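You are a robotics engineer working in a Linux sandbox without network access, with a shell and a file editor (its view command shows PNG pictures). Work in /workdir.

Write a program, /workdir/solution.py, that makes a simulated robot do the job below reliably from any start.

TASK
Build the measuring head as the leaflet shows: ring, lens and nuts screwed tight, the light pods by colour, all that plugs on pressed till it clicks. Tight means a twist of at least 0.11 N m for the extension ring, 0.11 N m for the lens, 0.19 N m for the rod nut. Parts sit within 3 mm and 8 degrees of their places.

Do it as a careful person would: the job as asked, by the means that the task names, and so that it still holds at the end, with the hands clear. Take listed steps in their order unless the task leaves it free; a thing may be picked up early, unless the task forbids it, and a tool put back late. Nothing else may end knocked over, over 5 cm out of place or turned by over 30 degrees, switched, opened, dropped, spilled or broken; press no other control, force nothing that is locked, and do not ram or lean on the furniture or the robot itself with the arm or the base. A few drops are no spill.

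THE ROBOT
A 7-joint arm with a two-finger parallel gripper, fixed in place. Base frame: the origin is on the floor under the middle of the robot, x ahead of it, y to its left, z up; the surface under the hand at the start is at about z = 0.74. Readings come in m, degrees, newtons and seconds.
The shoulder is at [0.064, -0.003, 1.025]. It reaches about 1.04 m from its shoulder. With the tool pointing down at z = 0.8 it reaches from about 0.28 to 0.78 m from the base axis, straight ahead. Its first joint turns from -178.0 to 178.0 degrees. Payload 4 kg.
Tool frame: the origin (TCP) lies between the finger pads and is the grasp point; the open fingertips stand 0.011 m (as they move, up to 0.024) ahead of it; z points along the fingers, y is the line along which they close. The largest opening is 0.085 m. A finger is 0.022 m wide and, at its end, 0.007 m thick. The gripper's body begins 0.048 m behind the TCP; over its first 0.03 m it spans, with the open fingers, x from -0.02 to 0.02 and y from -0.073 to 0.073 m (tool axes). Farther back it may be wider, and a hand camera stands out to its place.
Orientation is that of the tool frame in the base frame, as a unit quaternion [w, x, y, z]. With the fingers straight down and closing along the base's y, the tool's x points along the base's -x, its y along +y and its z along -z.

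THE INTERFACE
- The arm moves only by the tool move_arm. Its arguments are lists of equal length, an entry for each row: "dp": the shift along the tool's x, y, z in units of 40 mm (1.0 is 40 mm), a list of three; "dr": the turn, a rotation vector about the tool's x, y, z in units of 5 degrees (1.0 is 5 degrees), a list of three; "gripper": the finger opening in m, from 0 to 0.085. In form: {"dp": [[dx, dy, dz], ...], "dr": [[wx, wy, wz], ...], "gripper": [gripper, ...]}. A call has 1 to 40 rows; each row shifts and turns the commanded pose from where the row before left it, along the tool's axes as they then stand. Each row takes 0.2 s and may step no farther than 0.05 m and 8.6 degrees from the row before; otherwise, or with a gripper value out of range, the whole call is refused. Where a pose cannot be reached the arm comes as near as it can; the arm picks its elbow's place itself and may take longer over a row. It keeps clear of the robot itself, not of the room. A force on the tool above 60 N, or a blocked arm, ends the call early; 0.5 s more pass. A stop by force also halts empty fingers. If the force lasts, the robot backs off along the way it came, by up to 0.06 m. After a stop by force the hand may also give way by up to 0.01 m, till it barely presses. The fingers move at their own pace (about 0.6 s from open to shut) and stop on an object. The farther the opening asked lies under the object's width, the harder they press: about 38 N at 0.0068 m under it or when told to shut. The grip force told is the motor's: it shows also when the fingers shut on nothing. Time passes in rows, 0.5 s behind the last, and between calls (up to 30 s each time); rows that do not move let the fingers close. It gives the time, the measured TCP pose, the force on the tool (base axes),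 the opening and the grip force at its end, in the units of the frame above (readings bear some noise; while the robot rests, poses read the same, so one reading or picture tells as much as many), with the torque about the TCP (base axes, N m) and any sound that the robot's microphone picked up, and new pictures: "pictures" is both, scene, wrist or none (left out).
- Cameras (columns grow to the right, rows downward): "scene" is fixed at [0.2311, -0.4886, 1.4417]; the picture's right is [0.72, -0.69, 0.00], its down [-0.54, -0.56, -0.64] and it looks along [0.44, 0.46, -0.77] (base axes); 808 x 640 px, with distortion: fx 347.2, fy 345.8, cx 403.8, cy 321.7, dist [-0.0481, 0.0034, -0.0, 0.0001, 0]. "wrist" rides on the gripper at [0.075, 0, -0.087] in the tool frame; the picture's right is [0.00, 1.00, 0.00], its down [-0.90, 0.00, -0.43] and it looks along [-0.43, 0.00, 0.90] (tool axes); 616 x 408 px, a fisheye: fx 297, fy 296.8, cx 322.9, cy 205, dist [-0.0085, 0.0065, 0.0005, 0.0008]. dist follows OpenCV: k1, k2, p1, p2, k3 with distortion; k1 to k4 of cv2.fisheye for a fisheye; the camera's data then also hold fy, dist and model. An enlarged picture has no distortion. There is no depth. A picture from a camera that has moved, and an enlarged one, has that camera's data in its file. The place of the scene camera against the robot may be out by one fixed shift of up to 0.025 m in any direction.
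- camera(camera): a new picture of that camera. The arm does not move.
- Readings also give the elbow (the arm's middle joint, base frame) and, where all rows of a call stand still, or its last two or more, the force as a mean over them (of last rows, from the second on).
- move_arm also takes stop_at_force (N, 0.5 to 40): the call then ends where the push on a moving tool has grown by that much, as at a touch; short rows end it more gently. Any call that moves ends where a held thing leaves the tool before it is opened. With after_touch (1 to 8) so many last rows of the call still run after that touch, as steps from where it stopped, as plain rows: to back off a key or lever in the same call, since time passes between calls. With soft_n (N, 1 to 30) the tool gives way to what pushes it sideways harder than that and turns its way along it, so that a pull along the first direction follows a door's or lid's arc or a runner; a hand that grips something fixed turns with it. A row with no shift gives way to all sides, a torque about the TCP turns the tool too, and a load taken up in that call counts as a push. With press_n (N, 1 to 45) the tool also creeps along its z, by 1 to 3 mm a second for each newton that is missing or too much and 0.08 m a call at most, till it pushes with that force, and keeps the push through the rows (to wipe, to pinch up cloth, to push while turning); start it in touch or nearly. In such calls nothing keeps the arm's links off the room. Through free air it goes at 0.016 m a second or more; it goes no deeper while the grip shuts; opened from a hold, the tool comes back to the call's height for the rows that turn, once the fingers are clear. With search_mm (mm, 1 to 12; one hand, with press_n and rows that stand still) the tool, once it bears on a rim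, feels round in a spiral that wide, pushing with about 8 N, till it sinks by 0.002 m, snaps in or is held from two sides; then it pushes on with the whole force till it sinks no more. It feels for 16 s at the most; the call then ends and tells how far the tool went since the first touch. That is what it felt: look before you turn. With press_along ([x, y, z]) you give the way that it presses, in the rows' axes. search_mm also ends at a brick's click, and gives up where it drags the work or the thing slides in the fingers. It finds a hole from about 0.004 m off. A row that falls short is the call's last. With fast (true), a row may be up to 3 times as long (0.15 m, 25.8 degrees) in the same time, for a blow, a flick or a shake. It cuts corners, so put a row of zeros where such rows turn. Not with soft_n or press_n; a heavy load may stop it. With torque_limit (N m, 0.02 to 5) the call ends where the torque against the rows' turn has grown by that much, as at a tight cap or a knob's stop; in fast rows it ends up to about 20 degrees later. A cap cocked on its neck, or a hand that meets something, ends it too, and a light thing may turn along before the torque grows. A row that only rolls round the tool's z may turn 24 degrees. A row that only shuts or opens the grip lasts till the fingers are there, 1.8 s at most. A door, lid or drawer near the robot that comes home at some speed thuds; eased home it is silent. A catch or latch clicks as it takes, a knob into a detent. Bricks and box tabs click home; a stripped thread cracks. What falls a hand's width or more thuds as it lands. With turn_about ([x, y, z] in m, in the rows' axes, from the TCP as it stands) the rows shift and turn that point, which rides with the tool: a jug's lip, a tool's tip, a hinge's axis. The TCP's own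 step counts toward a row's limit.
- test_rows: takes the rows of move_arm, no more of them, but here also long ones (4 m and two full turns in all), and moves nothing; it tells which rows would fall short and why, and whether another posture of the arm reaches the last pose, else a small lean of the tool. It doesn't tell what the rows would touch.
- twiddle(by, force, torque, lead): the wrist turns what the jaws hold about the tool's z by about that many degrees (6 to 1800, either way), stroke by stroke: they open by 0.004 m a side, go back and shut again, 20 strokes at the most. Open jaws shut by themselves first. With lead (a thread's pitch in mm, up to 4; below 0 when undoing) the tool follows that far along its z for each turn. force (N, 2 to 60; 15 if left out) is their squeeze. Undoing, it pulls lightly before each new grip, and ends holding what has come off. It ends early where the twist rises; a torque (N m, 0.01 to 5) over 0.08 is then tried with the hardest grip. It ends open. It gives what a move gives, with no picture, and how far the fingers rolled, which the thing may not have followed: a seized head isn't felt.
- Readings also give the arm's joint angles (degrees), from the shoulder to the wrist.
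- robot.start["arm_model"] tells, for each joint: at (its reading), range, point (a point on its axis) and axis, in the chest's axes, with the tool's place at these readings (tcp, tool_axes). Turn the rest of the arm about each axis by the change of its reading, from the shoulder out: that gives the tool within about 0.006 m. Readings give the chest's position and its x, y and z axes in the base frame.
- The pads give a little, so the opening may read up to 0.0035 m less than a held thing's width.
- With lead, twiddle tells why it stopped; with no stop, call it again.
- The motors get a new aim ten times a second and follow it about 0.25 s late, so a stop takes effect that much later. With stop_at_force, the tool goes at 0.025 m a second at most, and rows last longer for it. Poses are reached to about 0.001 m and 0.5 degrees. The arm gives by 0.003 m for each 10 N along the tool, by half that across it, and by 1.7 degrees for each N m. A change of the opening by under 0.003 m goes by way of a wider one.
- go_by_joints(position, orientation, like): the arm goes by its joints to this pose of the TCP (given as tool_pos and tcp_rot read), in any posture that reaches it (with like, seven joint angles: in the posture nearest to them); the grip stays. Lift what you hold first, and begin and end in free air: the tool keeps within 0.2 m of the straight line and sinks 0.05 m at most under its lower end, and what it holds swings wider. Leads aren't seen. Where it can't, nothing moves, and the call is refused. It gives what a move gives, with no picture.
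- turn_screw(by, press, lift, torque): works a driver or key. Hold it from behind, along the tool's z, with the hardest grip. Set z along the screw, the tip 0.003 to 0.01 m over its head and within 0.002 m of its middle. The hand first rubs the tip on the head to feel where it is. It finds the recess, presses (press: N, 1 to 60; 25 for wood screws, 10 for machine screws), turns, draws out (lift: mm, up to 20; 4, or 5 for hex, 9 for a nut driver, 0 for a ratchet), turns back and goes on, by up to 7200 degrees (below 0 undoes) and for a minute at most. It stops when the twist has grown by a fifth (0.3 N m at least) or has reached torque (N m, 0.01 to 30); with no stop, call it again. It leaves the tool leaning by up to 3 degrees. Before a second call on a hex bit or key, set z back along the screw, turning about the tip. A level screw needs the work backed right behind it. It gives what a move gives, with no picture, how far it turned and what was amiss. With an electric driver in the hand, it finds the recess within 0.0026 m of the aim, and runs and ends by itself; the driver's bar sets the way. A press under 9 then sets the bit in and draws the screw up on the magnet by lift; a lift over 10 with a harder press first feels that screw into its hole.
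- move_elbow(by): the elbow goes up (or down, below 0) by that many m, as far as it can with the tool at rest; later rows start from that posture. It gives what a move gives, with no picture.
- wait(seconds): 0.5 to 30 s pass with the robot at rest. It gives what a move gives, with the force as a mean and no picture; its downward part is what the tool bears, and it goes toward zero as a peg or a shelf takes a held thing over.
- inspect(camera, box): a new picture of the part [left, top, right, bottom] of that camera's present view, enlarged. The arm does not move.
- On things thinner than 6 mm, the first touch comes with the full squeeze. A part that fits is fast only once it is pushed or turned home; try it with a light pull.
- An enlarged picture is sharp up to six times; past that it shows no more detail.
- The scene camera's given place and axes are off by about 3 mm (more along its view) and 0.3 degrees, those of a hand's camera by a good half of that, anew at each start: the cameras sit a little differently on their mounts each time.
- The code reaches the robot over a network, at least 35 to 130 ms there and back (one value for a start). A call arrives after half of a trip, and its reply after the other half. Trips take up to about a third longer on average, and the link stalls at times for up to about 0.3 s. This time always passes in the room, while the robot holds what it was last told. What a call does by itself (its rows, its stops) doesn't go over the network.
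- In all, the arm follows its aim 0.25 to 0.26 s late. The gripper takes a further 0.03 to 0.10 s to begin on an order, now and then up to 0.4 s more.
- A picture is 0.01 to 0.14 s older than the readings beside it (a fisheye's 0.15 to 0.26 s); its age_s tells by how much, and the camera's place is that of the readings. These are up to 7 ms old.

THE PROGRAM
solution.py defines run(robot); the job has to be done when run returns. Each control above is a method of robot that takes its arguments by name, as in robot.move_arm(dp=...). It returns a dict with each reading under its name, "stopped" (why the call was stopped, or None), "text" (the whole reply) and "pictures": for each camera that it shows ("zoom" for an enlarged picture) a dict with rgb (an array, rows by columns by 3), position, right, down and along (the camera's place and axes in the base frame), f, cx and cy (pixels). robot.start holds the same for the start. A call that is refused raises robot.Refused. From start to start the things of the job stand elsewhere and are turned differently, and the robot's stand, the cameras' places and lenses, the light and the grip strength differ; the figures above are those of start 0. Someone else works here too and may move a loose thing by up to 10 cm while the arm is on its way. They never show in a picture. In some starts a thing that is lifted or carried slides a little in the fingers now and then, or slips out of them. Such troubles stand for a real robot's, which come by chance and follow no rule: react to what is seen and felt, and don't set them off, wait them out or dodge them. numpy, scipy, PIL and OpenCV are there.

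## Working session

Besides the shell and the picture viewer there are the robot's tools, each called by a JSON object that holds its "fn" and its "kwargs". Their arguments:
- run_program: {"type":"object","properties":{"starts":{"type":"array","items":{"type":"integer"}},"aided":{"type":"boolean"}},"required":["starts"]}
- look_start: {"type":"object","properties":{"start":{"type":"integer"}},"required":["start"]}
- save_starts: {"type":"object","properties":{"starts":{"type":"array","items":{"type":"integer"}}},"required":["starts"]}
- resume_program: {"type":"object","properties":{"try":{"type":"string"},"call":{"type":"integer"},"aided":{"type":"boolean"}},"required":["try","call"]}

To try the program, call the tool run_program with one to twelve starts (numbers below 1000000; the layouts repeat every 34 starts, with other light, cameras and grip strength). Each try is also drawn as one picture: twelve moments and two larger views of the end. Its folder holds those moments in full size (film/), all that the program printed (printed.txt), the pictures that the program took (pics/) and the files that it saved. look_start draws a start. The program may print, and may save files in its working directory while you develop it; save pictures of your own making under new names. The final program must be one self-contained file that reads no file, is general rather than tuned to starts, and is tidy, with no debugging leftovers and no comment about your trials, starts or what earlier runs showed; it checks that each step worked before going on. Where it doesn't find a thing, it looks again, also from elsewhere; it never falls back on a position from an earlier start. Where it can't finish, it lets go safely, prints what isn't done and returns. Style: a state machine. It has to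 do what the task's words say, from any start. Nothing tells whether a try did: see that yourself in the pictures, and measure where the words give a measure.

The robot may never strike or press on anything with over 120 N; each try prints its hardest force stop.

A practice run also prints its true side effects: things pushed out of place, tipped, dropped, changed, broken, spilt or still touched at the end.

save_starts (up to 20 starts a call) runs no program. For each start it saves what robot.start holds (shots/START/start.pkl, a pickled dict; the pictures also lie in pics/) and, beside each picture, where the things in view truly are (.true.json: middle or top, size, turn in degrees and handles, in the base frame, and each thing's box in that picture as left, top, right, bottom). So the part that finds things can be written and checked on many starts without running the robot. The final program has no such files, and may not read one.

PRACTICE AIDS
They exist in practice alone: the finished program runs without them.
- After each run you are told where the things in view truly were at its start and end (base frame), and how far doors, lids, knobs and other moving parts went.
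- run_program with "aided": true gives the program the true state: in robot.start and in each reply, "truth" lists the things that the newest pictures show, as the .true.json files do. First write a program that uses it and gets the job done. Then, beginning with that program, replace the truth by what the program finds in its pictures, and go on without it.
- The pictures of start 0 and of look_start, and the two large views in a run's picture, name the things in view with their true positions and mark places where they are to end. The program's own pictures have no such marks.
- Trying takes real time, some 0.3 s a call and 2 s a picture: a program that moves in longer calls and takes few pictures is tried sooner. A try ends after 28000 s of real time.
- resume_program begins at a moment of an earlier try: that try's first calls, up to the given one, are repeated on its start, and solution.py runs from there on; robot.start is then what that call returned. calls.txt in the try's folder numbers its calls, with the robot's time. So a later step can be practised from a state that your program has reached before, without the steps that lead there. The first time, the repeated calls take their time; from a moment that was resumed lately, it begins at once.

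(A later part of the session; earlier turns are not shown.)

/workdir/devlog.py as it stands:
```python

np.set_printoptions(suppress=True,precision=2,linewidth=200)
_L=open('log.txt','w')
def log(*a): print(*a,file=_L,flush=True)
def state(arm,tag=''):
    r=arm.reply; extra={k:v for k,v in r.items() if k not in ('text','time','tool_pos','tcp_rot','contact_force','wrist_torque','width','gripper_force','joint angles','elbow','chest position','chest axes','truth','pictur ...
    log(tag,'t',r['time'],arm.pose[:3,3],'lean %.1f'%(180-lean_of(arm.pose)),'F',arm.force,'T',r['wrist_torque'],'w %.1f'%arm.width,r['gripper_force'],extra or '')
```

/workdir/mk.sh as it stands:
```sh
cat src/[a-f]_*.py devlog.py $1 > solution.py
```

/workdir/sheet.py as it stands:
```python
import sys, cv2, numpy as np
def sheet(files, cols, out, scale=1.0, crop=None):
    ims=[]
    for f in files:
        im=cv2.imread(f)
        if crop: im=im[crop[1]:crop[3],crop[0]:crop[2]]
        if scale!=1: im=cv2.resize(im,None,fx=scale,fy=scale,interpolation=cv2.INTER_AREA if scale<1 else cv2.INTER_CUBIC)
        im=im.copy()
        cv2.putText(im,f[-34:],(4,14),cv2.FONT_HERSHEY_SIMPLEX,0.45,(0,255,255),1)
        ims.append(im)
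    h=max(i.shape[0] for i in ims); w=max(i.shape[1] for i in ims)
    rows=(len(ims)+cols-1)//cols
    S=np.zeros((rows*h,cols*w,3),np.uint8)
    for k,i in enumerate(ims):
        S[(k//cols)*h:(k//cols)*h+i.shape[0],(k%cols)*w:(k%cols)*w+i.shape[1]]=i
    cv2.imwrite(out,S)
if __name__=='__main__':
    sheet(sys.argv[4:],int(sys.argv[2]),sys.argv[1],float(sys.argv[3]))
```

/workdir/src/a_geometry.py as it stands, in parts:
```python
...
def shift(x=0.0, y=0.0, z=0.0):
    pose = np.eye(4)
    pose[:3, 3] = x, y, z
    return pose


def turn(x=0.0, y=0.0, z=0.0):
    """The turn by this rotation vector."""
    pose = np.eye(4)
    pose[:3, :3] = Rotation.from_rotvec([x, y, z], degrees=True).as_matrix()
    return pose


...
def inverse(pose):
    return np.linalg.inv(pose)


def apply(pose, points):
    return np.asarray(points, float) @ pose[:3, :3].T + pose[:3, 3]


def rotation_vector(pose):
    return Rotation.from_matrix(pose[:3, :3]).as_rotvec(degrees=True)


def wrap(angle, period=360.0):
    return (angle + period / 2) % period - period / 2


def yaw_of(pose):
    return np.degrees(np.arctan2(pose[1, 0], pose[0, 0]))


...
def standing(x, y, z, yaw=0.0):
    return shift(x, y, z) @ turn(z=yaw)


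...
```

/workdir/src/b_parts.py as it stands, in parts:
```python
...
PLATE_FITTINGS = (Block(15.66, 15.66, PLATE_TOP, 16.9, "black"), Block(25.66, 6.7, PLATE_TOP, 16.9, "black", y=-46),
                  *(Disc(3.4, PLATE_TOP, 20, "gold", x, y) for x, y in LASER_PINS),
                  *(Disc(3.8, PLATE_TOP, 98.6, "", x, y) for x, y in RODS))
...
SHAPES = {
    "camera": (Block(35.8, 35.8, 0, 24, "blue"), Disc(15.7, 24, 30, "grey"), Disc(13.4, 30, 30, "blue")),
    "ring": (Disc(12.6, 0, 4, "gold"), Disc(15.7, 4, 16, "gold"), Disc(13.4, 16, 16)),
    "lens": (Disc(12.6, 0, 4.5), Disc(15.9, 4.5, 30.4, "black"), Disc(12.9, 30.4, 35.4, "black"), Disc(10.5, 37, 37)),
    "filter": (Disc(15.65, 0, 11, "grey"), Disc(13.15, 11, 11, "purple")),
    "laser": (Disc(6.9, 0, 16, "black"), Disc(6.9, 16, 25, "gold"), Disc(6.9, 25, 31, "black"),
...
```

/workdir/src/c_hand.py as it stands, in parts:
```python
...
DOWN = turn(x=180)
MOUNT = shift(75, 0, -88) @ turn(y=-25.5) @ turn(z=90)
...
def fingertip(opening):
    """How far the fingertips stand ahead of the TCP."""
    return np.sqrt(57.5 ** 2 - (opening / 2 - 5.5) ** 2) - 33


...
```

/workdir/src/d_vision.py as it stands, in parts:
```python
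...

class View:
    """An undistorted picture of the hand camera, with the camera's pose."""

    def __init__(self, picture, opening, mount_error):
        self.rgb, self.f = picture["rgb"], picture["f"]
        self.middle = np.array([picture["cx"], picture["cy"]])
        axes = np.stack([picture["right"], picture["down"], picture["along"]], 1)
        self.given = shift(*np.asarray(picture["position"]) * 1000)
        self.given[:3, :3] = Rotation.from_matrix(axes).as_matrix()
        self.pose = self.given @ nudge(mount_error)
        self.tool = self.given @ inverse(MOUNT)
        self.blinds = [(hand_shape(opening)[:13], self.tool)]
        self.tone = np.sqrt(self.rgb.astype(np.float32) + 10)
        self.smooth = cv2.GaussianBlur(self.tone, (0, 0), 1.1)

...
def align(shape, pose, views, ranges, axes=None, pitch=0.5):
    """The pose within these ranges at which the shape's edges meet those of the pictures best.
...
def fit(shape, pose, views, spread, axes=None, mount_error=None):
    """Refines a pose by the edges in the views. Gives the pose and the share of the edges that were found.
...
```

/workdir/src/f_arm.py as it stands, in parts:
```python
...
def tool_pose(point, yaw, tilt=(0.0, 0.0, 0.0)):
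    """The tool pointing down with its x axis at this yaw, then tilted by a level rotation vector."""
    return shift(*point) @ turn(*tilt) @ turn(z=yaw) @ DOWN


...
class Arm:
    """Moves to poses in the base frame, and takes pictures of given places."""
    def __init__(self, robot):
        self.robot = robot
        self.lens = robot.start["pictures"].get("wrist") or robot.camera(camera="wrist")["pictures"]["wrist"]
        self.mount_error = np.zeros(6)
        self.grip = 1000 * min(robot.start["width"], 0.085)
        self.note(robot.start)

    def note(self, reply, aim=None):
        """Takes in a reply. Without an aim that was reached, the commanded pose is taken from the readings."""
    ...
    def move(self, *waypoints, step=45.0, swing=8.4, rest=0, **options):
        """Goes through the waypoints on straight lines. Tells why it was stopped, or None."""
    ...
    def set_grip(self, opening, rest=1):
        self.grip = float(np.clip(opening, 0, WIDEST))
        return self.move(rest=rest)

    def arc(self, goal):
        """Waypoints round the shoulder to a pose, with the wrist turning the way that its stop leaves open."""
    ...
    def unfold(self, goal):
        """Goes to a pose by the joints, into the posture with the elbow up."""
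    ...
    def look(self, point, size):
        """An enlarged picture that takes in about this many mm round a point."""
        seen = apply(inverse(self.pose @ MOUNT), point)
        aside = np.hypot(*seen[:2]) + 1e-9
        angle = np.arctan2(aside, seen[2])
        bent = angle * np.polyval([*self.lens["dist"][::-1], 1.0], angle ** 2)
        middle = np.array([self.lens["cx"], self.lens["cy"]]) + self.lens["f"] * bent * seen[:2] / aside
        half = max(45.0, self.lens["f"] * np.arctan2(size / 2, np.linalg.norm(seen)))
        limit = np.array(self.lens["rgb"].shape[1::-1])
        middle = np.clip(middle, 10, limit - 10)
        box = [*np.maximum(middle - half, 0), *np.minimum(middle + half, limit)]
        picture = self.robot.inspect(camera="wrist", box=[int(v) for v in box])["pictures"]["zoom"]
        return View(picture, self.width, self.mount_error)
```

```bash
cd /workdir && python sheet.py v/a.png 6 0.42 $(ls runs/006_start2/pics/*zoom.png | head -28) && cat runs/012_start2/log.txt
```

```text
z850 rest5 err world [-0.3  0.7 -0.9] [ 0.23 -0.    0.11] [-8.1, 30.7, -14.4, 107.6, 10.5, 43.0, -12.2] 9.5
z950 rest5 err world [ 1.9 -2.   1.4] [ 0.23 -0.    0.11] [-10.1, 21.9, -16.2, 98.7, 6.7, 60.3, -8.4] 11.7
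z850 rest5 err world [-1.7  0.7  3.8] [ 0.23 -0.    0.11] [-7.8, 30.0, -13.9, 107.6, 9.7, 43.6, -11.5] 13.9
z950 rest5 err world [ 0.4 -0.9  2.3] [ 0.23 -0.    0.11] [-9.4, 21.6, -15.4, 98.9, 6.3, 60.4, -8.2] 16.0
z850 rest0 err world [1.8 0.2 0.9] [ 0.23 -0.11  0.11] [-8.4, 30.8, -14.8, 106.9, 10.6, 43.6, -12.2] 17.4
   zero err world [2.2 0.  1.4] [ 0.23 -0.    0.11] [-8.4, 30.7, -14.8, 106.9, 10.6, 43.6, -12.2] 18.5
z950 rest0 err world [ 2.8 -1.7 -1.3] [0.23 0.11 0.11] [-10.2, 22.2, -16.5, 98.9, 6.9, 59.8, -8.7] 19.9
   zero err world [ 2.9 -1.8 -1.7] [ 0.23 -0.    0.11] [-10.2, 22.3, -16.5, 98.8, 6.9, 59.9, -8.7] 21.0
z850 rest0 err world [-0.2  0.   1.1] [ 0.23 -0.    0.11] [-7.9, 30.5, -14.1, 107.4, 10.1, 43.4, -11.7] 22.4
   zero err world [-0.1 -0.1  1.5] [ 0.23 -0.    0.11] [-7.9, 30.4, -14.1, 107.4, 10.0, 43.3, -11.7] 23.5
z950 rest0 err world [-1.5  2.1 -1.2] [0.23 0.23 0.11] [-9.3, 21.6, -15.8, 99.7, 6.5, 59.4, -8.8] 24.7
   zero err world [-1.7  2.2 -1.4] [ 0.23 -0.    0.11] [-9.3, 21.7, -15.8, 99.6, 6.5, 59.6, -8.8] 25.9
yaw90 err world [ 0.4 -2.1  0.8] [ 0.08 -0.08 -0.08] [-24.7, 25.6, -37.9, 98.4, 17.6, 62.1, 71.3] 29.5
yaw0 err world [ 1.6 -2.6  1.3] [ 0.11 -0.   -0.23] [-9.6, 21.9, -15.5, 98.7, 6.4, 60.3, -7.8] 33.0
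yaw-90 err world [ 1.5 -3.1  1.7] [ 0.   -0.16 -0.16] [4.1, 20.7, 3.3, 99.2, -1.5, 60.1, -90.1] 36.6
yaw0 err world [ 1.8 -2.2  1.3] [-0.11  0.11 -0.11] [-9.1, 21.8, -15.2, 98.9, 6.6, 60.1, -8.2] 40.2
[700, 17, 950] err world [-0.8  1.3 -2.4] [ 0. -0. -0.] [-2.9, 51.7, -12.9, 44.7, 10.2, 84.4, -6.2] 42.6
[480, 17, 950] err world [-3.9 -2.1  0.4] [ 0. -0. -0.] [-9.4, 21.2, -15.4, 99.9, 6.4, 59.8, -8.2] 45.1
[400, -300, 950] err world [ 0.3 -0.6 -3.3] [-0.11  0.   -0.  ] [-47.6, 25.4, -8.7, 93.3, 4.2, 61.5, 37.7] 48.1
[480, 17, 950] err world [-0.5 -0.7 -1.5] [ 0. -0. -0.] [-10.5, 21.9, -17.2, 99.5, 7.4, 59.7, -9.2] 51.0
```

View /workdir/v/a.png

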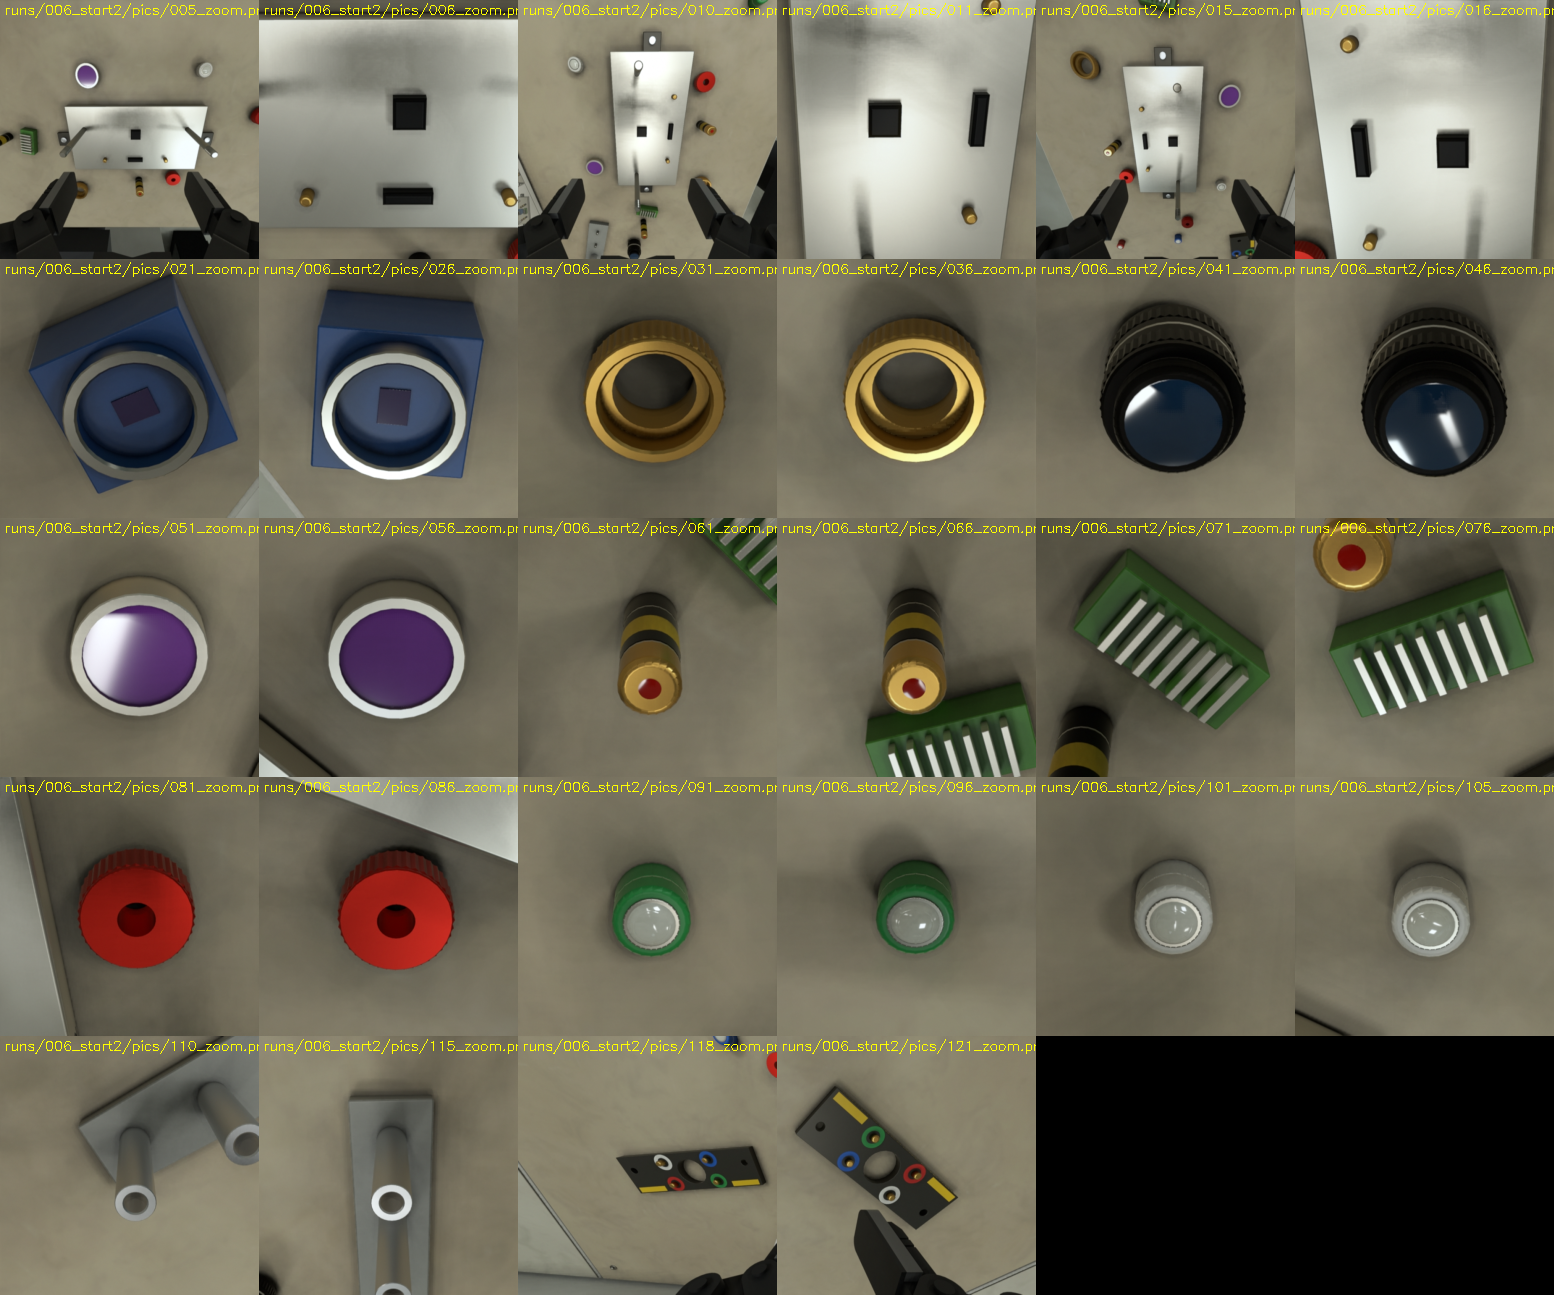

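```bash
cd /workdir && python - <<'E'
import re
p='src/d_vision.py'; s=open(p).read()
s=s.replace('''    def __init__(self, picture, opening, mount_error):
        self.rgb, self.f = picture["rgb"], picture["f"]
        self.middle = np.array([picture["cx"], picture["cy"]])
        axes = np.stack([picture["right"], picture["down"], picture["along"]], 1)
        self.given = shift(*np.asarray(picture["position"]) * 1000)
        self.given[:3, :3] = Rotation.from_matrix(axes).as_matrix()
        self.pose''','''    def __init__(self, picture, camera, opening, mount_error):
        self.rgb, self.f = picture["rgb"], picture["f"]
        self.middle = np.array([picture["cx"], picture["cy"]])
        self.given = camera
        self.pose''')
s=s.replace('''class View:
''','''def camera_pose(picture):
    pose = shift(*np.asarray(picture["position"]) * 1000)
    pose[:3, :3] = Rotation.from_matrix(np.stack([picture[k] for k in ("right", "down", "along")], 1)).as_matrix()
    return pose


class View:
''')
open(p,'w').write(s)
p='src/f_arm.py'; s=open(p).read()
s=s.replace('''        return View(picture, self.width, self.mount_error)''','''        camera = camera_pose(picture)
        self.camera_offsets.append((camera @ inverse(MOUNT) - self.pose)[:3, 3])
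        return View(picture, shift(*-np.median(self.camera_offsets, 0)) @ camera, self.width, self.mount_error)''')
s=s.replace('''        self.mount_error = np.zeros(6)
''','''        self.mount_error = np.zeros(6)
        self.camera_offsets = []
''')
open(p,'w').write(s)
E
cat > xm.py <<'E'
MOUNT2=np.array([-0.88,-0.3,1.77,-0.07,-0.15,0.12])
NAMES={'camera':'camera','extension ring':'ring','lens':'lens','filter':'filter','line laser':'laser','light driver':'driver','spacer tube':'tube','rod nut':'nut','light pod':'pod','light bridge':'bridge'}
def truth(arm,kind):
    r=arm.robot.camera(camera='scene')
    return [standing(1000*t['centre'][0],1000*t['centre'][1],1000*t['foot_top_z'][0],t['yaw']) for t in r['truth'] if NAMES.get(t['name'])==kind]
def tlog(arm,kind):
    r=arm.robot.camera(camera='scene')
    log('  truth',[(t['centre'],t['yaw'],t['tilt'],t['foot_top_z']) for t in r['truth'] if NAMES.get(t['name'])==kind])
def fine(arm,goal,tol=0.4,tries=6):
    for k in range(tries):
        arm.move(goal@shift(z=-1.5 if k%2 else -1.0),goal,rest=2)
        e=(inverse(goal)@arm.pose)[:3,3]
        log('   fine',e)
        if np.hypot(*e[:2])<tol: break
def travel(arm,goal,z=950):
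    a=arm.aim.copy(); a[2,3]=max(z,a[2,3]) ; arm.move(a)
    b=goal.copy(); b[2,3]=max(z,goal[2,3])
    arm.move(*arm.arc(b),goal,rest=3)
def locate(arm,shape,guess,yaw,box=False,size=90,h=90):
    c=guess[:3,3]
    travel(arm,tool_pose(c+[0,0,h],yaw))
    v=arm.look(c+[0,0,10],size)
    p=align(shape,guess,[v],[3,3,0,0,0,4 if box else 0])
    p,share=fit(shape,p,[v],[1,1,0,0,0,1 if box else 0])
    log('locate',guess[:3,3],p[:3,3],yaw_of(p),share)
    return p
def pick(arm,kind,yaw,width,tipz,k=0,box=False,squeeze=8,guess=None):
    g=truth(arm,kind)[k] if guess is None else guess
    if box: yaw=yaw_of(g)+box*round((yaw-yaw_of(g))/box)
    arm.grip=min(85,width+18)
    p=locate(arm,SHAPES[kind],g,yaw,box)
    if box: yaw=yaw_of(p)+box*round((yaw-yaw_of(p))/box)
    goal=tool_pose(p[:3,3]+[0,0,tipz+fingertip(width)],yaw)
    arm.move(shift(z=6)@goal); state(arm,'near')
    arm.move(goal,rest=2); state(arm,'at')
    arm.set_grip(width-squeeze); arm.move(rest=2); state(arm,'shut')
    held=inverse(arm.pose)@p
    log('held0',held[:3,3],rotation_vector(held@DOWN))
    held[1,3]=0
    inhand(arm,kind,held,box)
    arm.move(shift(z=80)@goal,rest=3); state(arm,'lifted')
    inhand(arm,kind,held,box)
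    return held
def inhand(arm,kind,held,box):
    p=arm.pose@held
    v=arm.look(apply(p,[0,0,10]),70)
    p=v.tool@held
    q,share=fit(SHAPES[kind],p,[v],[1,1,0,0,0,1 if box else 0])
    h=inverse(v.tool)@q
    log('  inhand',h[:3,3],rotation_vector(inverse(held)@h),share)
    return h
def plate_pose(arm):
    p=standing(489.53,-198.1,740,-90)
    travel(arm,tool_pose(p[:3,3]+[0,0,190],0))
    vs=[arm.look(p[:3,3]+[0,0,15],s) for s in (260,130)]
    p,share=fit(PLATE_FITTINGS,p,vs,[1,1,0,0,0,1]); log('plate',p[:3,3],yaw_of(p),share)
    return p
E
cat > x1.py <<'E'
def run(robot):
    arm=Arm(robot); arm.mount_error[:]=MOUNT2
    arm.unfold(tool_pose([480,17,950],0))
    plate=plate_pose(arm)
    held=pick(arm,'camera',0,36,5,box=90)
    best=min((plate@shift(z=12)@turn(z=a)@inverse(held) for a in (0,90,180,270)),key=lambda t:abs(wrap(yaw_of(t))))
    travel(arm,shift(z=16)@best); state(arm,'above')
    inhand(arm,'camera',held,True)
    fine(arm,shift(z=9)@best)
    log('seat tool z',best[:3,3])
    for k in range(6):
        s=arm.move(rest=3,press_n=[3,3,6,10,15,25][k]); state(arm,'press'); log(arm.reply['text'])
    tlog(arm,'camera')
    inhand(arm,'camera',held,True)
    arm.set_grip(55); arm.move(shift(z=80)@arm.pose,rest=3); state(arm,'up')
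    arm.look(apply(plate,[0,0,30]),90)
    tlog(arm,'camera')
E
sed -i 's/devlog.py \$1/devlog.py "$@"/' mk.sh; sh mk.sh xm.py x1.py
```

```text
(no output)
```

{"fn": "run_program", "kwargs": {"starts": [2], "aided": true}}

```text
start 2: the program ran to its end; ended at 46 s after 37 calls; force stops 0; side effects: none; picture: runs/013_start2/film.png
truly, at the start (base frame, m): spacer tube middle [0.616, 0.175, 0.785], turned -102.0 degrees; spacer tube middle [0.606, 0.13, 0.785], turned -102.0 degrees; light bridge middle [0.671, -0.535, 0.748], turned 102.0 degrees; camera middle [0.301, 0.0, 0.755], turned 54.0 degrees; extension ring middle [0.371, -0.09, 0.748], turned 135.0 degrees; lens middle [0.503, 0.091, 0.758], turned -9.0 degrees; filter middle [0.575, -0.129, 0.745], turned 162.0 degrees; line laser middle [0.482, 0.017, 0.761], turned 178.0 degrees; line laser middle [0.392, -0.206, 0.761], turned -52.0 degrees; light driver middle [0.475, -0.019, 0.749], turned 168.0 degrees; rod nut middle [0.401, -0.269, 0.747], turned -115.0 degrees; rod nut middle [0.519, -0.393, 0.747], turned -28.0 degrees; light pod middle [0.355, -0.473, 0.747], turned 109.0 degrees; light pod middle [0.352, -0.36, 0.747], turned -112.0 degrees; light pod middle [0.498, -0.451, 0.747], turned 11.0 degrees; light pod middle [0.582, -0.291, 0.747], turned 28.0 degrees
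truly, at the end (base frame, m): spacer tube middle [0.616, 0.175, 0.785], turned -102.0 degrees; spacer tube middle [0.606, 0.13, 0.785], turned -102.0 degrees; light bridge middle [0.671, -0.535, 0.748], turned 102.0 degrees; camera middle [0.49, -0.198, 0.767], turned 89.0 degrees; extension ring middle [0.371, -0.09, 0.748], turned 135.0 degrees; lens middle [0.503, 0.091, 0.758], turned -9.0 degrees; filter middle [0.575, -0.129, 0.745], turned 162.0 degrees; line laser middle [0.482, 0.017, 0.761], turned 178.0 degrees; line laser middle [0.392, -0.206, 0.761], turned -52.0 degrees; light driver middle [0.475, -0.019, 0.749], turned 168.0 degrees; rod nut middle [0.401, -0.269, 0.747], turned -115.0 degrees; rod nut middle [0.519, -0.393, 0.747], turned -28.0 degrees; light pod middle [0.355, -0.473, 0.747], turned 109.0 degrees; light pod middle [0.352, -0.36, 0.747], turned -112.0 degrees; light pod middle [0.498, -0.451, 0.747], turned 11.0 degrees; light pod middle [0.582, -0.291, 0.747], turned 28.0 degrees
```

```bash
cd /workdir && d=$(ls -d runs/*|tail -1); echo $d; cut -c1-420 $d/log.txt; tail -3 $d/calls.txt | cut -c1-200
```

```text
runs/013_start2
plate [ 489.53 -198.07  740.  ] -89.98892963402615 0.8723404255319149
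locate [301.   0. 740.] [300.68  -0.   740.  ] 54.41942962613723 0.7019230769230769
near t 16.7 [302.2   0.1 773.4] lean 0.3 F [0.1 0.  0.7] T [0.0, -0.01, 0.04] w 54.1 0.0 {"joints allow a turn about the tool's z of": [220.0, -300.0]}
at t 17.9 [302.    0.7 768.7] lean 0.2 F [-0.6 -0.9 -0.4] T [0.01, -0.02, 0.01] w 54.1 0.0 {'mean force': [0.25, 0.29, 0.1], "joints allow a turn about the tool's z of": [210.0, -300.0]}
shut t 20.9 [301.9   0.6 768.8] lean 0.2 F [-0.6  0.1 -0.4] T [0.0, 0.0, 0.01] w 36.0 37.0 {'mean force': [-0.31, -0.05, -0.03], "joints allow a turn about the tool's z of": [210.0, -300.0]}
held0 [-0.6   1.13 28.8 ] [  0.06   0.17 -90.31]
  inhand [-0.55 -0.02 28.8 ] [ 0.    0.   -0.24] 0.8208955223880597
lifted t 22.6 [301.2   0.  849.5] lean 0.2 F [-0.2 -0.7 -0.6] T [0.0, 0.02, 0.03] w 36.0 36.5 {'mean force': [-0.2, -0.13, 0.08], "joints allow a turn about the tool's z of": [240.0, -310.0]}
  inhand [-0.56  0.   28.8 ] [-0.    0.   -0.51] 0.7686567164179104
above t 27.3 [ 487.1 -198.1  799.5] lean 0.5 F [ 0.4  0.3 -0.9] T [0.01, 0.01, -0.02] w 36.0 37.0 {'mean force': [0.06, 0.25, -1.43], "joints allow a turn about the tool's z of": [250.0, -200.0]}
  inhand [-0.52 -0.01 28.8 ] [ 0.   -0.   -0.54] 0.7985074626865671
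   fine [-1.87 -0.49 -0.7 ]
   fine [-1.36  0.61 -0.59]
   fine [-1.36  0.61 -1.09]
   fine [-0.56  0.   -0.8 ]
   fine [-0.56  0.1  -0.9 ]
   fine [-1.07 -0.8  -0.3 ]
seat tool z [ 490.16 -198.    780.8 ]
press t 36.8 [ 488.8 -197.4  787.8] lean 0.5 F [-0.4 -0.5  2.8] T [0.0, -0.01, -0.03] w 36.0 37.3 {'mean force': [-0.36, -0.03, 0.55], "joints allow a turn about the tool's z of": [250.0, -200.0]}
time: 36.8
tool_pos: [0.4888, -0.1974, 0.7878]
tcp_rot: [0.0, 1.0, -0.004, -0.004]
contact_force: [-0.4, -0.5, 2.8]
mean force: [-0.36, -0.03, 0.55]
wrist_torque: [0.0, -0.01, -0.03]
width: 0.036
gripper_force: 37.3
joint angles: [-31.8, 41.9, -10.7, 99.7, 11.4, 39.9, 14.6]
elbow: [0.2935, -0.154, 1.3423]
joints allow a turn about the tool's z of: [250.0, -200.0]
chest position: [0.0, 0.0002, 1.0248]
chest axes: [[1.0, 0.0, 0.0001], [0.0, 1.0, 0.0], [-0.0001, 0.0, 1.0]]
press t 38.0 [ 488.8 -197.4  787.8] lean 0.5 F [-0.1  0.9  2.2] T [-0.03, 0.0, -0.03] w 36.0 37.0 {'mean force': [-0.54, 0.01, 2.61], "joints allow a turn about the tool's z of": [250.0, -200.0]}
time: 38.0
tool_pos: [0.4888, -0.1974, 0.7878]
tcp_rot: [0.0, 1.0, -0.004, -0.004]
contact_force: [-0.1, 0.9, 2.2]
mean force: [-0.54, 0.01, 2.61]
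wrist_torque: [-0.03, 0.0, -0.03]
width: 0.036
gripper_force: 37.0
joint angles: [-31.8, 41.8, -10.7, 99.7, 11.4, 39.9, 14.6]
elbow: [0.2935, -0.154, 1.3423]
joints allow a turn about the tool's z of: [250.0, -200.0]
chest position: [0.0, 0.0002, 1.0248]
chest axes: [[1.0, 0.0, 0.0], [0.0, 1.0, 0.0], [0.0, 0.0, 1.0]]
press t 39.2 [ 488.9 -197.4  787.8] lean 0.2 F [-1.8  1.7  6.9] T [0.01, 0.0, 0.0] w 36.0 37.6 {'mean force': [-1.14, 0.49, 5.45], "joints allow a turn about the tool's z of": [250.0, -200.0]}
time: 39.2
tool_pos: [0.4889, -0.1974, 0.7878]
tcp_rot: [0.0, 1.0, -0.003, -0.002]
contact_force: [-1.8, 1.7, 6.9]
mean force: [-1.14, 0.49, 5.45]
wrist_torque: [0.01, 0.0, 0.0]
width: 0.036
gripper_force: 37.6
joint angles: [-31.8, 41.8, -10.7, 99.7, 11.4, 39.8, 14.6]
elbow: [0.2935, -0.154, 1.3423]
joints allow a turn about the tool's z of: [250.0, -200.0]
chest position: [-0.0001, 0.0003, 1.0248]
chest axes: [[1.0, 0.0, 0.0001], [0.0, 1.0, -0.0001], [-0.0001, 0.0001, 1.0]]
press t 40.4 [ 489.  -197.5  787.8] lean 0.2 F [-2.   1.1  8.9] T [0.01, -0.05, -0.02] w 36.0 37.5 {'mean force': [-2.13, 0.81, 7.98], "joints allow a turn about the tool's z of": [250.0, -200.0]}
time: 40.4
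tool_pos: [0.489, -0.1975, 0.7878]
tcp_rot: [0.0, 1.0, -0.003, -0.002]
contact_force: [-2.0, 1.1, 8.9]
mean force: [-2.13, 0.81, 7.98]
wrist_torque: [0.01, -0.05, -0.02]
width: 0.036
gripper_force: 37.5
joint angles: [-31.8, 41.8, -10.7, 99.7, 11.4, 39.7, 14.6]
elbow: [0.2935, -0.154, 1.3423]
joints allow a turn about the tool's z of: [250.0, -200.0]
chest position: [-0.0002, 0.0003, 1.0248]
chest axes: [[1.0, 0.0, 0.0002], [0.0, 1.0, -0.0001], [-0.0002, 0.0001, 1.0]]
press t 41.5 [ 489.1 -197.5  787.7] lean 0.3 F [-3.9  1.4 15.2] T [0.02, -0.03, -0.03] w 36.0 36.8 {'mean force': [-3.8, 1.51, 13.81], "joints allow a turn about the tool's z of": [250.0, -200.0]}
time: 41.5
tool_pos: [0.4891, -0.1975, 0.7877]
tcp_rot: [0.001, 1.0, -0.003, -0.002]
contact_force: [-3.9, 1.4, 15.2]
mean force: [-3.8, 1.51, 13.81]
wrist_torque: [0.02, -0.03, -0.03]
width: 0.036
gripper_force: 36.8
joint angles: [-31.8, 41.8, -10.7, 99.8, 11.4, 39.6, 14.5]
elbow: [0.2935, -0.154, 1.3423]
joints allow a turn about the tool's z of: [250.0, -200.0]
chest position: [-0.0003, 0.0003, 1.0248]
chest axes: [[1.0, 0.0, 0.0003], [0.0, 1.0, -0.0001], [-0.0003, 0.0001, 1.0]]
press t 42.7 [ 490.4 -198.4  780.7] lean 0.2 F [-4.9  1.9 24. ] T [0.13, 0.2, 0.0] w 36.0 37.2 {'mean force': [-1.8, 0.5, 15.25], "joints allow a turn about the tool's z of": [250.0, -200.0], 'heard': 'snap'}
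time: 42.7
tool_pos: [0.4904, -0.1984, 0.7807]
tcp_rot: [0.002, 1.0, -0.003, 0.0]
contact_force: [-4.9, 1.9, 24.0]
mean force: [-1.8, 0.5, 15.25]
wrist_torque: [0.13, 0.2, 0.0]
width: 0.036
gripper_force: 37.2
joint angles: [-31.5, 42.6, -10.4, 99.9, 11.6, 38.5, 14.3]
elbow: [0.3001, -0.1552, 1.3362]
joints allow a turn about the tool's z of: [250.0, -200.0]
chest position: [-0.0004, 0.0004, 1.0248]
chest axes: [[1.0, 0.0, 0.0005], [0.0, 1.0, -0.0002], [-0.0005, 0.0002, 1.0]]
heard: snap
  truth [([0.49, -0.198, 0.767], 89.0, 0, [0.752, 0.782])]
  inhand [-0.51 -0.04 28.8 ] [0.   0.   0.29] 0.6814814814814815
up t 46.2 [ 488.7 -197.   847.2] lean 0.5 F [0.2 0.  0.3] T [0.0, 0.02, 0.0] w 55.0 0.1 {'mean force': [-0.45, 0.2, 0.75], "joints allow a turn about the tool's z of": [250.0, -200.0]}
  truth [([0.49, -0.198, 0.767], 89.0, 0, [0.752, 0.782])]
35 46.2 s move_arm
36 46.3 s inspect
37 46.4 s camera
```

```bash
cd /workdir
python - <<'E'
p='/workdir/devlog.py'; s=open(p).read()
s=s.replace("'arm_model')","'arm_model',\"joints allow a turn about the tool's z of\")")
open(p,'w').write(s)
p='/workdir/xm.py'; s=open(p).read()
a=s.index('def fine'); b=s.index('def travel')
s=s[:a]+'''def fine(arm,goal,tol=0.45,tries=6):
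    cmd=goal.copy()
    for k in range(tries):
        arm.move(cmd,rest=2)
        e=(arm.pose-goal)[:3,3]
        log('   fine',e,rotation_vector(inverse(goal)@arm.pose))
        if np.hypot(*e[:2])<tol and abs(e[2])<1: break
        cmd=shift(*-0.7*e)@cmd
'''+s[b:]
s=s.replace("arm.move(goal,rest=2); state(arm,'at')","fine(arm,goal,0.7); state(arm,'at')")
s+='''
PLATE2=standing(489.53,-198.07,740,-90)
def begin(robot):
    arm=Arm(robot); arm.mount_error[:]=MOUNT2; arm.camera_offsets+=[np.array([-0.1,0.85,0])]
    return arm
def seat_tool(seat,held,yaw):
    t=tool_pose([0,0,0],yaw); t[:3,3]=seat[:3,3]-apply(t,held[:3,3]); return t
'''
open(p,'w').write(s)
E
cat > x1.py <<'E'
def run(robot):
    arm=begin(robot); plate=PLATE2
    held=pick(arm,'ring',0,31.5,6)
    best=seat_tool(plate@shift(z=42),held,130)
    travel(arm,shift(z=10)@best); state(arm,'above')
    inhand(arm,'ring',held,False)
    fine(arm,shift(z=3)@best)
    log('seat tool z',best[:3,3])
    for k in range(2):
        s=arm.move(rest=4,press_n=5); state(arm,'press')
    for k in range(7):
        s=arm.move(arm.aim@turn(z=44),swing=23,rest=1,press_n=5,torque_limit=0.1); state(arm,'turn %.0f'%yaw_of(arm.pose))
        if s: break
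    tlog(arm,'ring')
    for k in range(2):
        arm.note(robot.twiddle(by=720,force=15,torque=0.13,lead=1.0)); state(arm,'twiddle'); log(arm.reply['text'][:600])
        tlog(arm,'ring')
        if k==0 and 'twist' in arm.reply['text']: break
    arm.grip=50; arm.move(rest=2); arm.move(shift(z=80)@arm.pose,rest=3); state(arm,'up')
    arm.look(apply(plate,[0,0,40]),90)
    tlog(arm,'ring')
E
sh mk.sh xm.py x1.py
```

```text
(no output)
```

{"fn": "resume_program", "kwargs": {"try": "runs/013_start2", "call": 37, "aided": true}}

```text
start 2: the program ran to its end; ended at 165 s after 41 calls; force stops 0; side effects: none; picture: runs/014_start2/film.png
truly, at the start (base frame, m): spacer tube middle [0.616, 0.175, 0.785], turned -102.0 degrees; spacer tube middle [0.606, 0.13, 0.785], turned -102.0 degrees; light bridge middle [0.671, -0.535, 0.748], turned 102.0 degrees; camera middle [0.301, 0.0, 0.755], turned 54.0 degrees; extension ring middle [0.371, -0.09, 0.748], turned 135.0 degrees; lens middle [0.503, 0.091, 0.758], turned -9.0 degrees; filter middle [0.575, -0.129, 0.745], turned 162.0 degrees; line laser middle [0.482, 0.017, 0.761], turned 178.0 degrees; line laser middle [0.392, -0.206, 0.761], turned -52.0 degrees; light driver middle [0.475, -0.019, 0.749], turned 168.0 degrees; rod nut middle [0.401, -0.269, 0.747], turned -115.0 degrees; rod nut middle [0.519, -0.393, 0.747], turned -28.0 degrees; light pod middle [0.355, -0.473, 0.747], turned 109.0 degrees; light pod middle [0.352, -0.36, 0.747], turned -112.0 degrees; light pod middle [0.498, -0.451, 0.747], turned 11.0 degrees; light pod middle [0.582, -0.291, 0.747], turned 28.0 degrees
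truly, at the end (base frame, m): spacer tube middle [0.616, 0.175, 0.785], turned -102.0 degrees; spacer tube middle [0.606, 0.13, 0.785], turned -102.0 degrees; light bridge middle [0.671, -0.535, 0.748], turned 102.0 degrees; camera middle [0.49, -0.198, 0.767], turned 89.0 degrees; extension ring middle [0.49, -0.198, 0.786], turned -85.0 degrees; lens middle [0.503, 0.091, 0.758], turned -9.0 degrees; filter middle [0.575, -0.129, 0.745], turned 162.0 degrees; line laser middle [0.482, 0.017, 0.761], turned 178.0 degrees; line laser middle [0.392, -0.206, 0.761], turned -52.0 degrees; light driver middle [0.475, -0.019, 0.749], turned 168.0 degrees; rod nut middle [0.401, -0.269, 0.747], turned -115.0 degrees; rod nut middle [0.519, -0.393, 0.747], turned -28.0 degrees; light pod middle [0.355, -0.473, 0.747], turned 109.0 degrees; light pod middle [0.352, -0.36, 0.747], turned -112.0 degrees; light pod middle [0.498, -0.451, 0.747], turned 11.0 degrees; light pod middle [0.582, -0.291, 0.747], turned 28.0 degrees
```

```bash
cd /workdir && d=$(ls -d runs/*|tail -1); echo $d; cut -c1-420 $d/log.txt; tail -1 $d/calls.txt | cut -c1-200
```

```text
runs/014_start2
locate [371. -90. 740.] [370.98 -89.89 740.  ] 135.0 0.6944444444444444
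near t 51.7 [372.3 -91.5 774.4] lean 0.1 F [ 0.1 -0.2  0.4] T [-0.02, 0.01, -0.03] w 50.1 0.2 
   fine [ 2.02 -1.41  0.02] [-0.11  0.   -0.11]
   fine [ 0.32 -0.11  1.22] [-0.11  0.11 -0.11]
   fine [ 0.52 -0.01  0.22] [-0.11  0.11 -0.11]
at t 55.2 [371.5 -89.9 769.8] lean 0.2 F [-0.6  0.2  0.2] T [-0.02, 0.02, -0.01] w 50.1 0.1 {'mean force': [-0.39, -0.15, 0.17]}
shut t 57.7 [371.6 -90.  769.8] lean 0.1 F [0.  0.4 0. ] T [0.02, 0.01, 0.0] w 30.8 37.7 {'mean force': [-0.05, 0.41, 0.11]}
held0 [-0.68 -0.11 29.8 ] [   0.13   -0.06 -134.89]
  inhand [-0.33  0.07 29.8 ] [0. 0. 0.] 0.8
lifted t 59.4 [372.9 -89.4 847.7] lean 0.1 F [ 0.4  0.7 -1.3] T [-0.03, 0.02, -0.03] w 30.8 37.0 {'mean force': [-0.29, -0.02, 0.26]}
  inhand [-0.39  0.04 29.8 ] [0. 0. 0.] 0.8888888888888888
above t 65.8 [ 486.5 -199.3  821.2] lean 0.1 F [ 0.3 -0.4 -0.5] T [-0.03, -0.01, 0.02] w 30.8 37.1 {'mean force': [0.45, -0.2, -1.32]}
  inhand [-0.34  0.02 29.8 ] [ 0. -0.  0.] 0.8111111111111111
   fine [-1.29 -1.45 -0.6 ] [-0.1   0.05  0.05]
   fine [ 0.61 -0.65  0.3 ] [-0.1   0.05  0.05]
   fine [0.01 0.45 1.2 ] [-0.1   0.05  0.05]
   fine [ 0.41 -0.55  0.7 ] [-0.1   0.05  0.05]
   fine [ 0.51 -0.65 -0.6 ] [-0.1   0.05  0.05]
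   fine [0.01 0.15 0.5 ] [-0.1   0.05  0.05]
seat tool z [ 489.09 -197.55  811.8 ]
press t 74.4 [ 489.2 -197.6  810.6] lean 0.1 F [-0.8 -0.8  5. ] T [0.05, 0.05, 0.05] w 30.8 37.5 {'mean force': [-0.11, -0.46, 2.5]}
press t 75.7 [ 489.2 -197.5  810.6] lean 0.1 F [ 0.2 -1.1  5.7] T [0.03, 0.05, -0.01] w 30.8 37.0 {'mean force': [0.02, -1.34, 4.84]}
turn 86 t 77.7 [ 490.  -197.4  810.3] lean 0.1 F [ 0.3 -1.5  3.7] T [0.04, 0.1, 0.0] w 30.8 36.9 
turn 42 t 79.6 [ 490.5 -197.5  810.3] lean 0.2 F [ 1.2 -1.   4.9] T [0.04, 0.13, 0.04] w 30.8 37.3 
turn -2 t 81.5 [ 490.8 -198.   810.1] lean 0.6 F [ 0.6 -2.2  5.1] T [0.03, 0.04, 0.03] w 30.8 37.2 
turn -46 t 83.4 [ 490.4 -198.9  810. ] lean 0.3 F [-0.2 -2.2  3.4] T [-0.13, 0.02, -0.01] w 30.8 37.5 
turn -90 t 85.3 [ 489.8 -199.   809.9] lean 0.3 F [ 0.  -2.6  5.4] T [-0.17, 0.05, 0.03] w 30.8 37.6 
turn -134 t 87.2 [ 489.1 -198.4  809.9] lean 0.3 F [-0.5 -2.6  3.8] T [-0.02, 0.03, 0.02] w 30.8 36.9 
turn -178 t 89.1 [ 489.  -197.9  809.8] lean 0.3 F [-1.6 -1.3  4.8] T [-0.15, -0.03, 0.03] w 30.8 37.6 
  truth [([0.49, -0.198, 0.788], -43.0, 0, [0.78, 0.796])]
twiddle t 148.2 [ 490.3 -198.2  807.9] lean 0.2 F [0.  0.2 0.3] T [-0.02, 0.0, -0.01] w 47.1 0.2 {'mean force': [-0.1, 0.06, 0.07], 'fingers rolled': 720.0, 'strokes': 5}
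time: 148.2
tool_pos: [0.4903, -0.1982, 0.8079]
tcp_rot: [0.002, -0.017, 1.0, 0.0]
contact_force: [0.0, 0.2, 0.3]
mean force: [-0.1, 0.06, 0.07]
wrist_torque: [-0.02, 0.0, -0.01]
width: 0.0471
gripper_force: 0.2
joint angles: [3.8, 45.9, 46.3, 100.7, -41.5, 51.9, -117.2]
elbow: [0.3661, 0.0104, 1.3121]
chest position: [0.0, 0.0002, 1.0248]
chest axes: [[1.0, 0.0, 0.0], [0.0, 1.0, 0.0], [0.0, 0.0, 1.0]]
fingers rolled: 720.0
strokes: 5
  truth [([0.49, -0.198, 0.786], -43.0, 0, [0.778, 0.794])]
twiddle t 161.9 [ 490.6 -197.9  808.1] lean 0.4 F [0.2 0.2 1.3] T [0.02, -0.04, 0.01] w 47.1 0.0 {'stopped': 'the twist at the wrist rose to the torque asked for', 'mean force': [0.21, 0.05, 0.23], 'fingers rolled': 32.0, 'strokes': 2}
time: 161.9
tool_pos: [0.4906, -0.1979, 0.8081]
tcp_rot: [0.003, -0.175, 0.985, -0.001]
contact_force: [0.2, 0.2, 1.3]
mean force: [0.21, 0.05, 0.23]
wrist_torque: [0.02, -0.04, 0.01]
width: 0.0471
gripper_force: 0.0
joint angles: [1.3, 44.2, 41.6, 100.8, -37.6, 49.5, -102.2]
elbow: [0.3569, -0.0031, 1.3252]
chest position: [0.0, 0.0002, 1.0248]
chest axes: [[1.0, 0.0, 0.0], [0.0, 1.0, 0.0], [0.0, 0.0, 1.0]]
fingers rolled: 32.0
strokes: 2
stopped: the twist at the wrist rose to the torque asked for
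  truth [([0.49, -0.198, 0.786], -85.0, 0, [0.778, 0.794])]
up t 164.5 [ 492.1 -194.9  889.3] lean 0.4 F [0.4 0.7 0.9] T [-0.01, 0.01, -0.03] w 50.5 0.2 {'mean force': [-0.35, -0.08, 0.63]}
  truth [([0.49, -0.198, 0.786], -85.0, 0, [0.778, 0.794])]
78 164.7 s camera
```

```bash
cd /workdir && cat > x1.py <<'E'
def torque(arm,n=6):
    return np.mean([arm.robot.wait(seconds=0.5)['wrist_torque'][2] for _ in range(n)])
def run(robot):
    arm=begin(robot); plate=PLATE2
    arm.grip=50
    goal=tool_pose([489.8,-198.1,808],60)
    arm.move(shift(z=40)@goal); fine(arm,goal)
    arm.set_grip(20); arm.move(rest=2); state(arm,'shut')
    log('zero',torque(arm)); tlog(arm,'ring')
    for a in [-2]*4+[3]*14:
        s=arm.move(arm.aim@turn(z=a),rest=1); log('turn',a,'yaw %.1f'%yaw_of(arm.pose),'T %.3f'%torque(arm),arm.reply.get('heard'),s); tlog(arm,'ring')
E
sh mk.sh xm.py x1.py
```

```text
(no output)
```

{"fn": "resume_program", "kwargs": {"try": "runs/014_start2", "call": 78, "aided": true}}

```text
start 2: the program ran to its end; ended at 318 s after 161 calls; force stops 0; side effects: head ring is still touched; picture: runs/015_start2/film.png
truly, at the start (base frame, m): spacer tube middle [0.616, 0.175, 0.785], turned -102.0 degrees; spacer tube middle [0.606, 0.13, 0.785], turned -102.0 degrees; light bridge middle [0.671, -0.535, 0.748], turned 102.0 degrees; camera middle [0.301, 0.0, 0.755], turned 54.0 degrees; extension ring middle [0.371, -0.09, 0.748], turned 135.0 degrees; lens middle [0.503, 0.091, 0.758], turned -9.0 degrees; filter middle [0.575, -0.129, 0.745], turned 162.0 degrees; line laser middle [0.482, 0.017, 0.761], turned 178.0 degrees; line laser middle [0.392, -0.206, 0.761], turned -52.0 degrees; light driver middle [0.475, -0.019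, 0.749], turned 168.0 degrees; rod nut middle [0.401, -0.269, 0.747], turned -115.0 degrees; rod nut middle [0.519, -0.393, 0.747], turned -28.0 degrees; light pod middle [0.355, -0.473, 0.747], turned 109.0 degrees; light pod middle [0.352, -0.36, 0.747], turned -112.0 degrees; light pod middle [0.498, -0.451, 0.747], turned 11.0 degrees; light pod middle [0.582, -0.291, 0.747], turned 28.0 degrees
truly, at the end (base frame, m): spacer tube middle [0.616, 0.175, 0.785], turned -102.0 degrees; spacer tube middle [0.606, 0.13, 0.785], turned -102.0 degrees; light bridge middle [0.671, -0.535, 0.748], turned 102.0 degrees; camera middle [0.49, -0.198, 0.767], turned 89.0 degrees; extension ring middle [0.49, -0.198, 0.786], turned -85.0 degrees; lens middle [0.503, 0.091, 0.758], turned -9.0 degrees; filter middle [0.575, -0.129, 0.745], turned 162.0 degrees; line laser middle [0.482, 0.017, 0.761], turned 178.0 degrees; line laser middle [0.392, -0.206, 0.761], turned -52.0 degrees; light driver middle [0.475, -0.019, 0.749], turned 168.0 degrees; rod nut middle [0.401, -0.269, 0.747], turned -115.0 degrees; rod nut middle [0.519, -0.393, 0.747], turned -28.0 degrees; light pod middle [0.355, -0.473, 0.747], turned 109.0 degrees; light pod middle [0.352, -0.36, 0.747], turned -112.0 degrees; light pod middle [0.498, -0.451, 0.747], turned 11.0 degrees; light pod middle [0.582, -0.291, 0.747], turned 28.0 degrees
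```

```bash
cd /workdir && d=$(ls -d runs/*|tail -1); echo $d; cut -c1-420 $d/log.txt; tail -1 $d/calls.txt | cut -c1-200
```

```text
runs/015_start2
   fine [-2.  -1.9  9.7] [  0.22  -0.14 -38.03]
   fine [-2.2 -0.6  9.7] [  0.22  -0.14 -38.03]
   fine [-1.4  0.9  4.8] [  0.22  -0.14 -38.03]
   fine [-0.4  3.5 -0.6] [  0.32  -0.09 -38.76]
   fine [-0.4  3.5 -0.6] [  0.32  -0.09 -38.76]
   fine [ 0.4  1.9 -1.3] [  0.32  -0.09 -38.76]
shut t 178.7 [ 489.9 -196.3  806.8] lean 0.4 F [-2.9  0.5  1. ] T [0.01, 0.06, -0.04] w 32.1 37.7 {'mean force': [-2.39, -0.05, 0.68]}
zero -0.016666666666666666
  truth [([0.49, -0.198, 0.786], -85.0, 0, [0.778, 0.794])]
turn -2 yaw 100.7 T -0.107 None None
  truth [([0.49, -0.198, 0.786], -83.0, 0, [0.778, 0.794])]
turn -2 yaw 102.3 T -0.118 None None
  truth [([0.49, -0.198, 0.786], -82.0, 0, [0.778, 0.794])]
turn -2 yaw 104.7 T -0.107 None None
  truth [([0.49, -0.198, 0.786], -80.0, 0, [0.778, 0.794])]
turn -2 yaw 106.5 T -0.118 None None
  truth [([0.49, -0.198, 0.786], -78.0, 0, [0.778, 0.794])]
turn 3 yaw 104.0 T 0.135 None None
  truth [([0.49, -0.198, 0.786], -81.0, 0, [0.778, 0.794])]
turn 3 yaw 101.1 T 0.115 None None
  truth [([0.49, -0.198, 0.786], -84.0, 0, [0.778, 0.794])]
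turn 3 yaw 99.5 T 0.142 None None
  truth [([0.49, -0.198, 0.786], -85.0, 0, [0.778, 0.794])]
turn 3 yaw 99.4 T 0.117 None None
  truth [([0.49, -0.198, 0.786], -85.0, 0, [0.778, 0.794])]
turn 3 yaw 99.2 T 0.125 None None
  truth [([0.49, -0.198, 0.786], -85.0, 0, [0.778, 0.794])]
turn 3 yaw 99.2 T 0.120 None None
  truth [([0.49, -0.198, 0.786], -85.0, 0, [0.778, 0.794])]
turn 3 yaw 99.3 T 0.117 None None
  truth [([0.49, -0.198, 0.786], -85.0, 0, [0.778, 0.794])]
turn 3 yaw 99.3 T 0.122 None None
  truth [([0.49, -0.198, 0.786], -85.0, 0, [0.778, 0.794])]
turn 3 yaw 99.3 T 0.108 None None
  truth [([0.49, -0.198, 0.786], -85.0, 0, [0.778, 0.794])]
turn 3 yaw 99.3 T 0.120 None None
  truth [([0.49, -0.198, 0.786], -85.0, 0, [0.778, 0.794])]
turn 3 yaw 99.3 T 0.107 None None
  truth [([0.49, -0.198, 0.786], -85.0, 0, [0.778, 0.794])]
turn 3 yaw 99.3 T 0.103 None None
  truth [([0.49, -0.198, 0.786], -85.0, 0, [0.778, 0.794])]
turn 3 yaw 99.3 T 0.095 None None
  truth [([0.49, -0.198, 0.786], -85.0, 0, [0.778, 0.794])]
turn 3 yaw 99.2 T 0.095 None None
  truth [([0.49, -0.198, 0.786], -85.0, 0, [0.778, 0.794])]
239 317.9 s camera
```

```bash
cd /workdir && cat > x1.py <<'E'
def torque(arm,n=6):
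    return np.mean([arm.robot.wait(seconds=0.5)['wrist_torque'][2] for _ in range(n)])
def run(robot):
    arm=begin(robot); plate=PLATE2
    arm.grip=50
    log(arm.reply['joint angles'],yaw_of(arm.pose))
    goal=tool_pose([489.8,-198.1,808],60)
    arm.move(*arm.arc(shift(z=60)@goal),rest=1); log(arm.reply['joint angles'],yaw_of(arm.pose))
    arm.move(shift(z=20)@goal,rest=1); log(arm.reply['joint angles'],yaw_of(arm.pose))
    fine(arm,goal)
    arm.set_grip(20); arm.move(rest=2); state(arm,'shut')
    log('zero',torque(arm)); tlog(arm,'ring')
    for a in [-10]*6+[10]*6+[5]*16:
        s=arm.move(arm.aim@turn(z=a),swing=20,rest=1); log('turn',a,'yaw %.1f'%yaw_of(arm.pose),'z %.1f'%arm.pose[2,3],'T %.3f'%torque(arm,4),arm.reply.get('heard'),s,arm.reply['joint angles'][6])
    tlog(arm,'ring')
E
sh mk.sh xm.py x1.py
```

```text
(no output)
```

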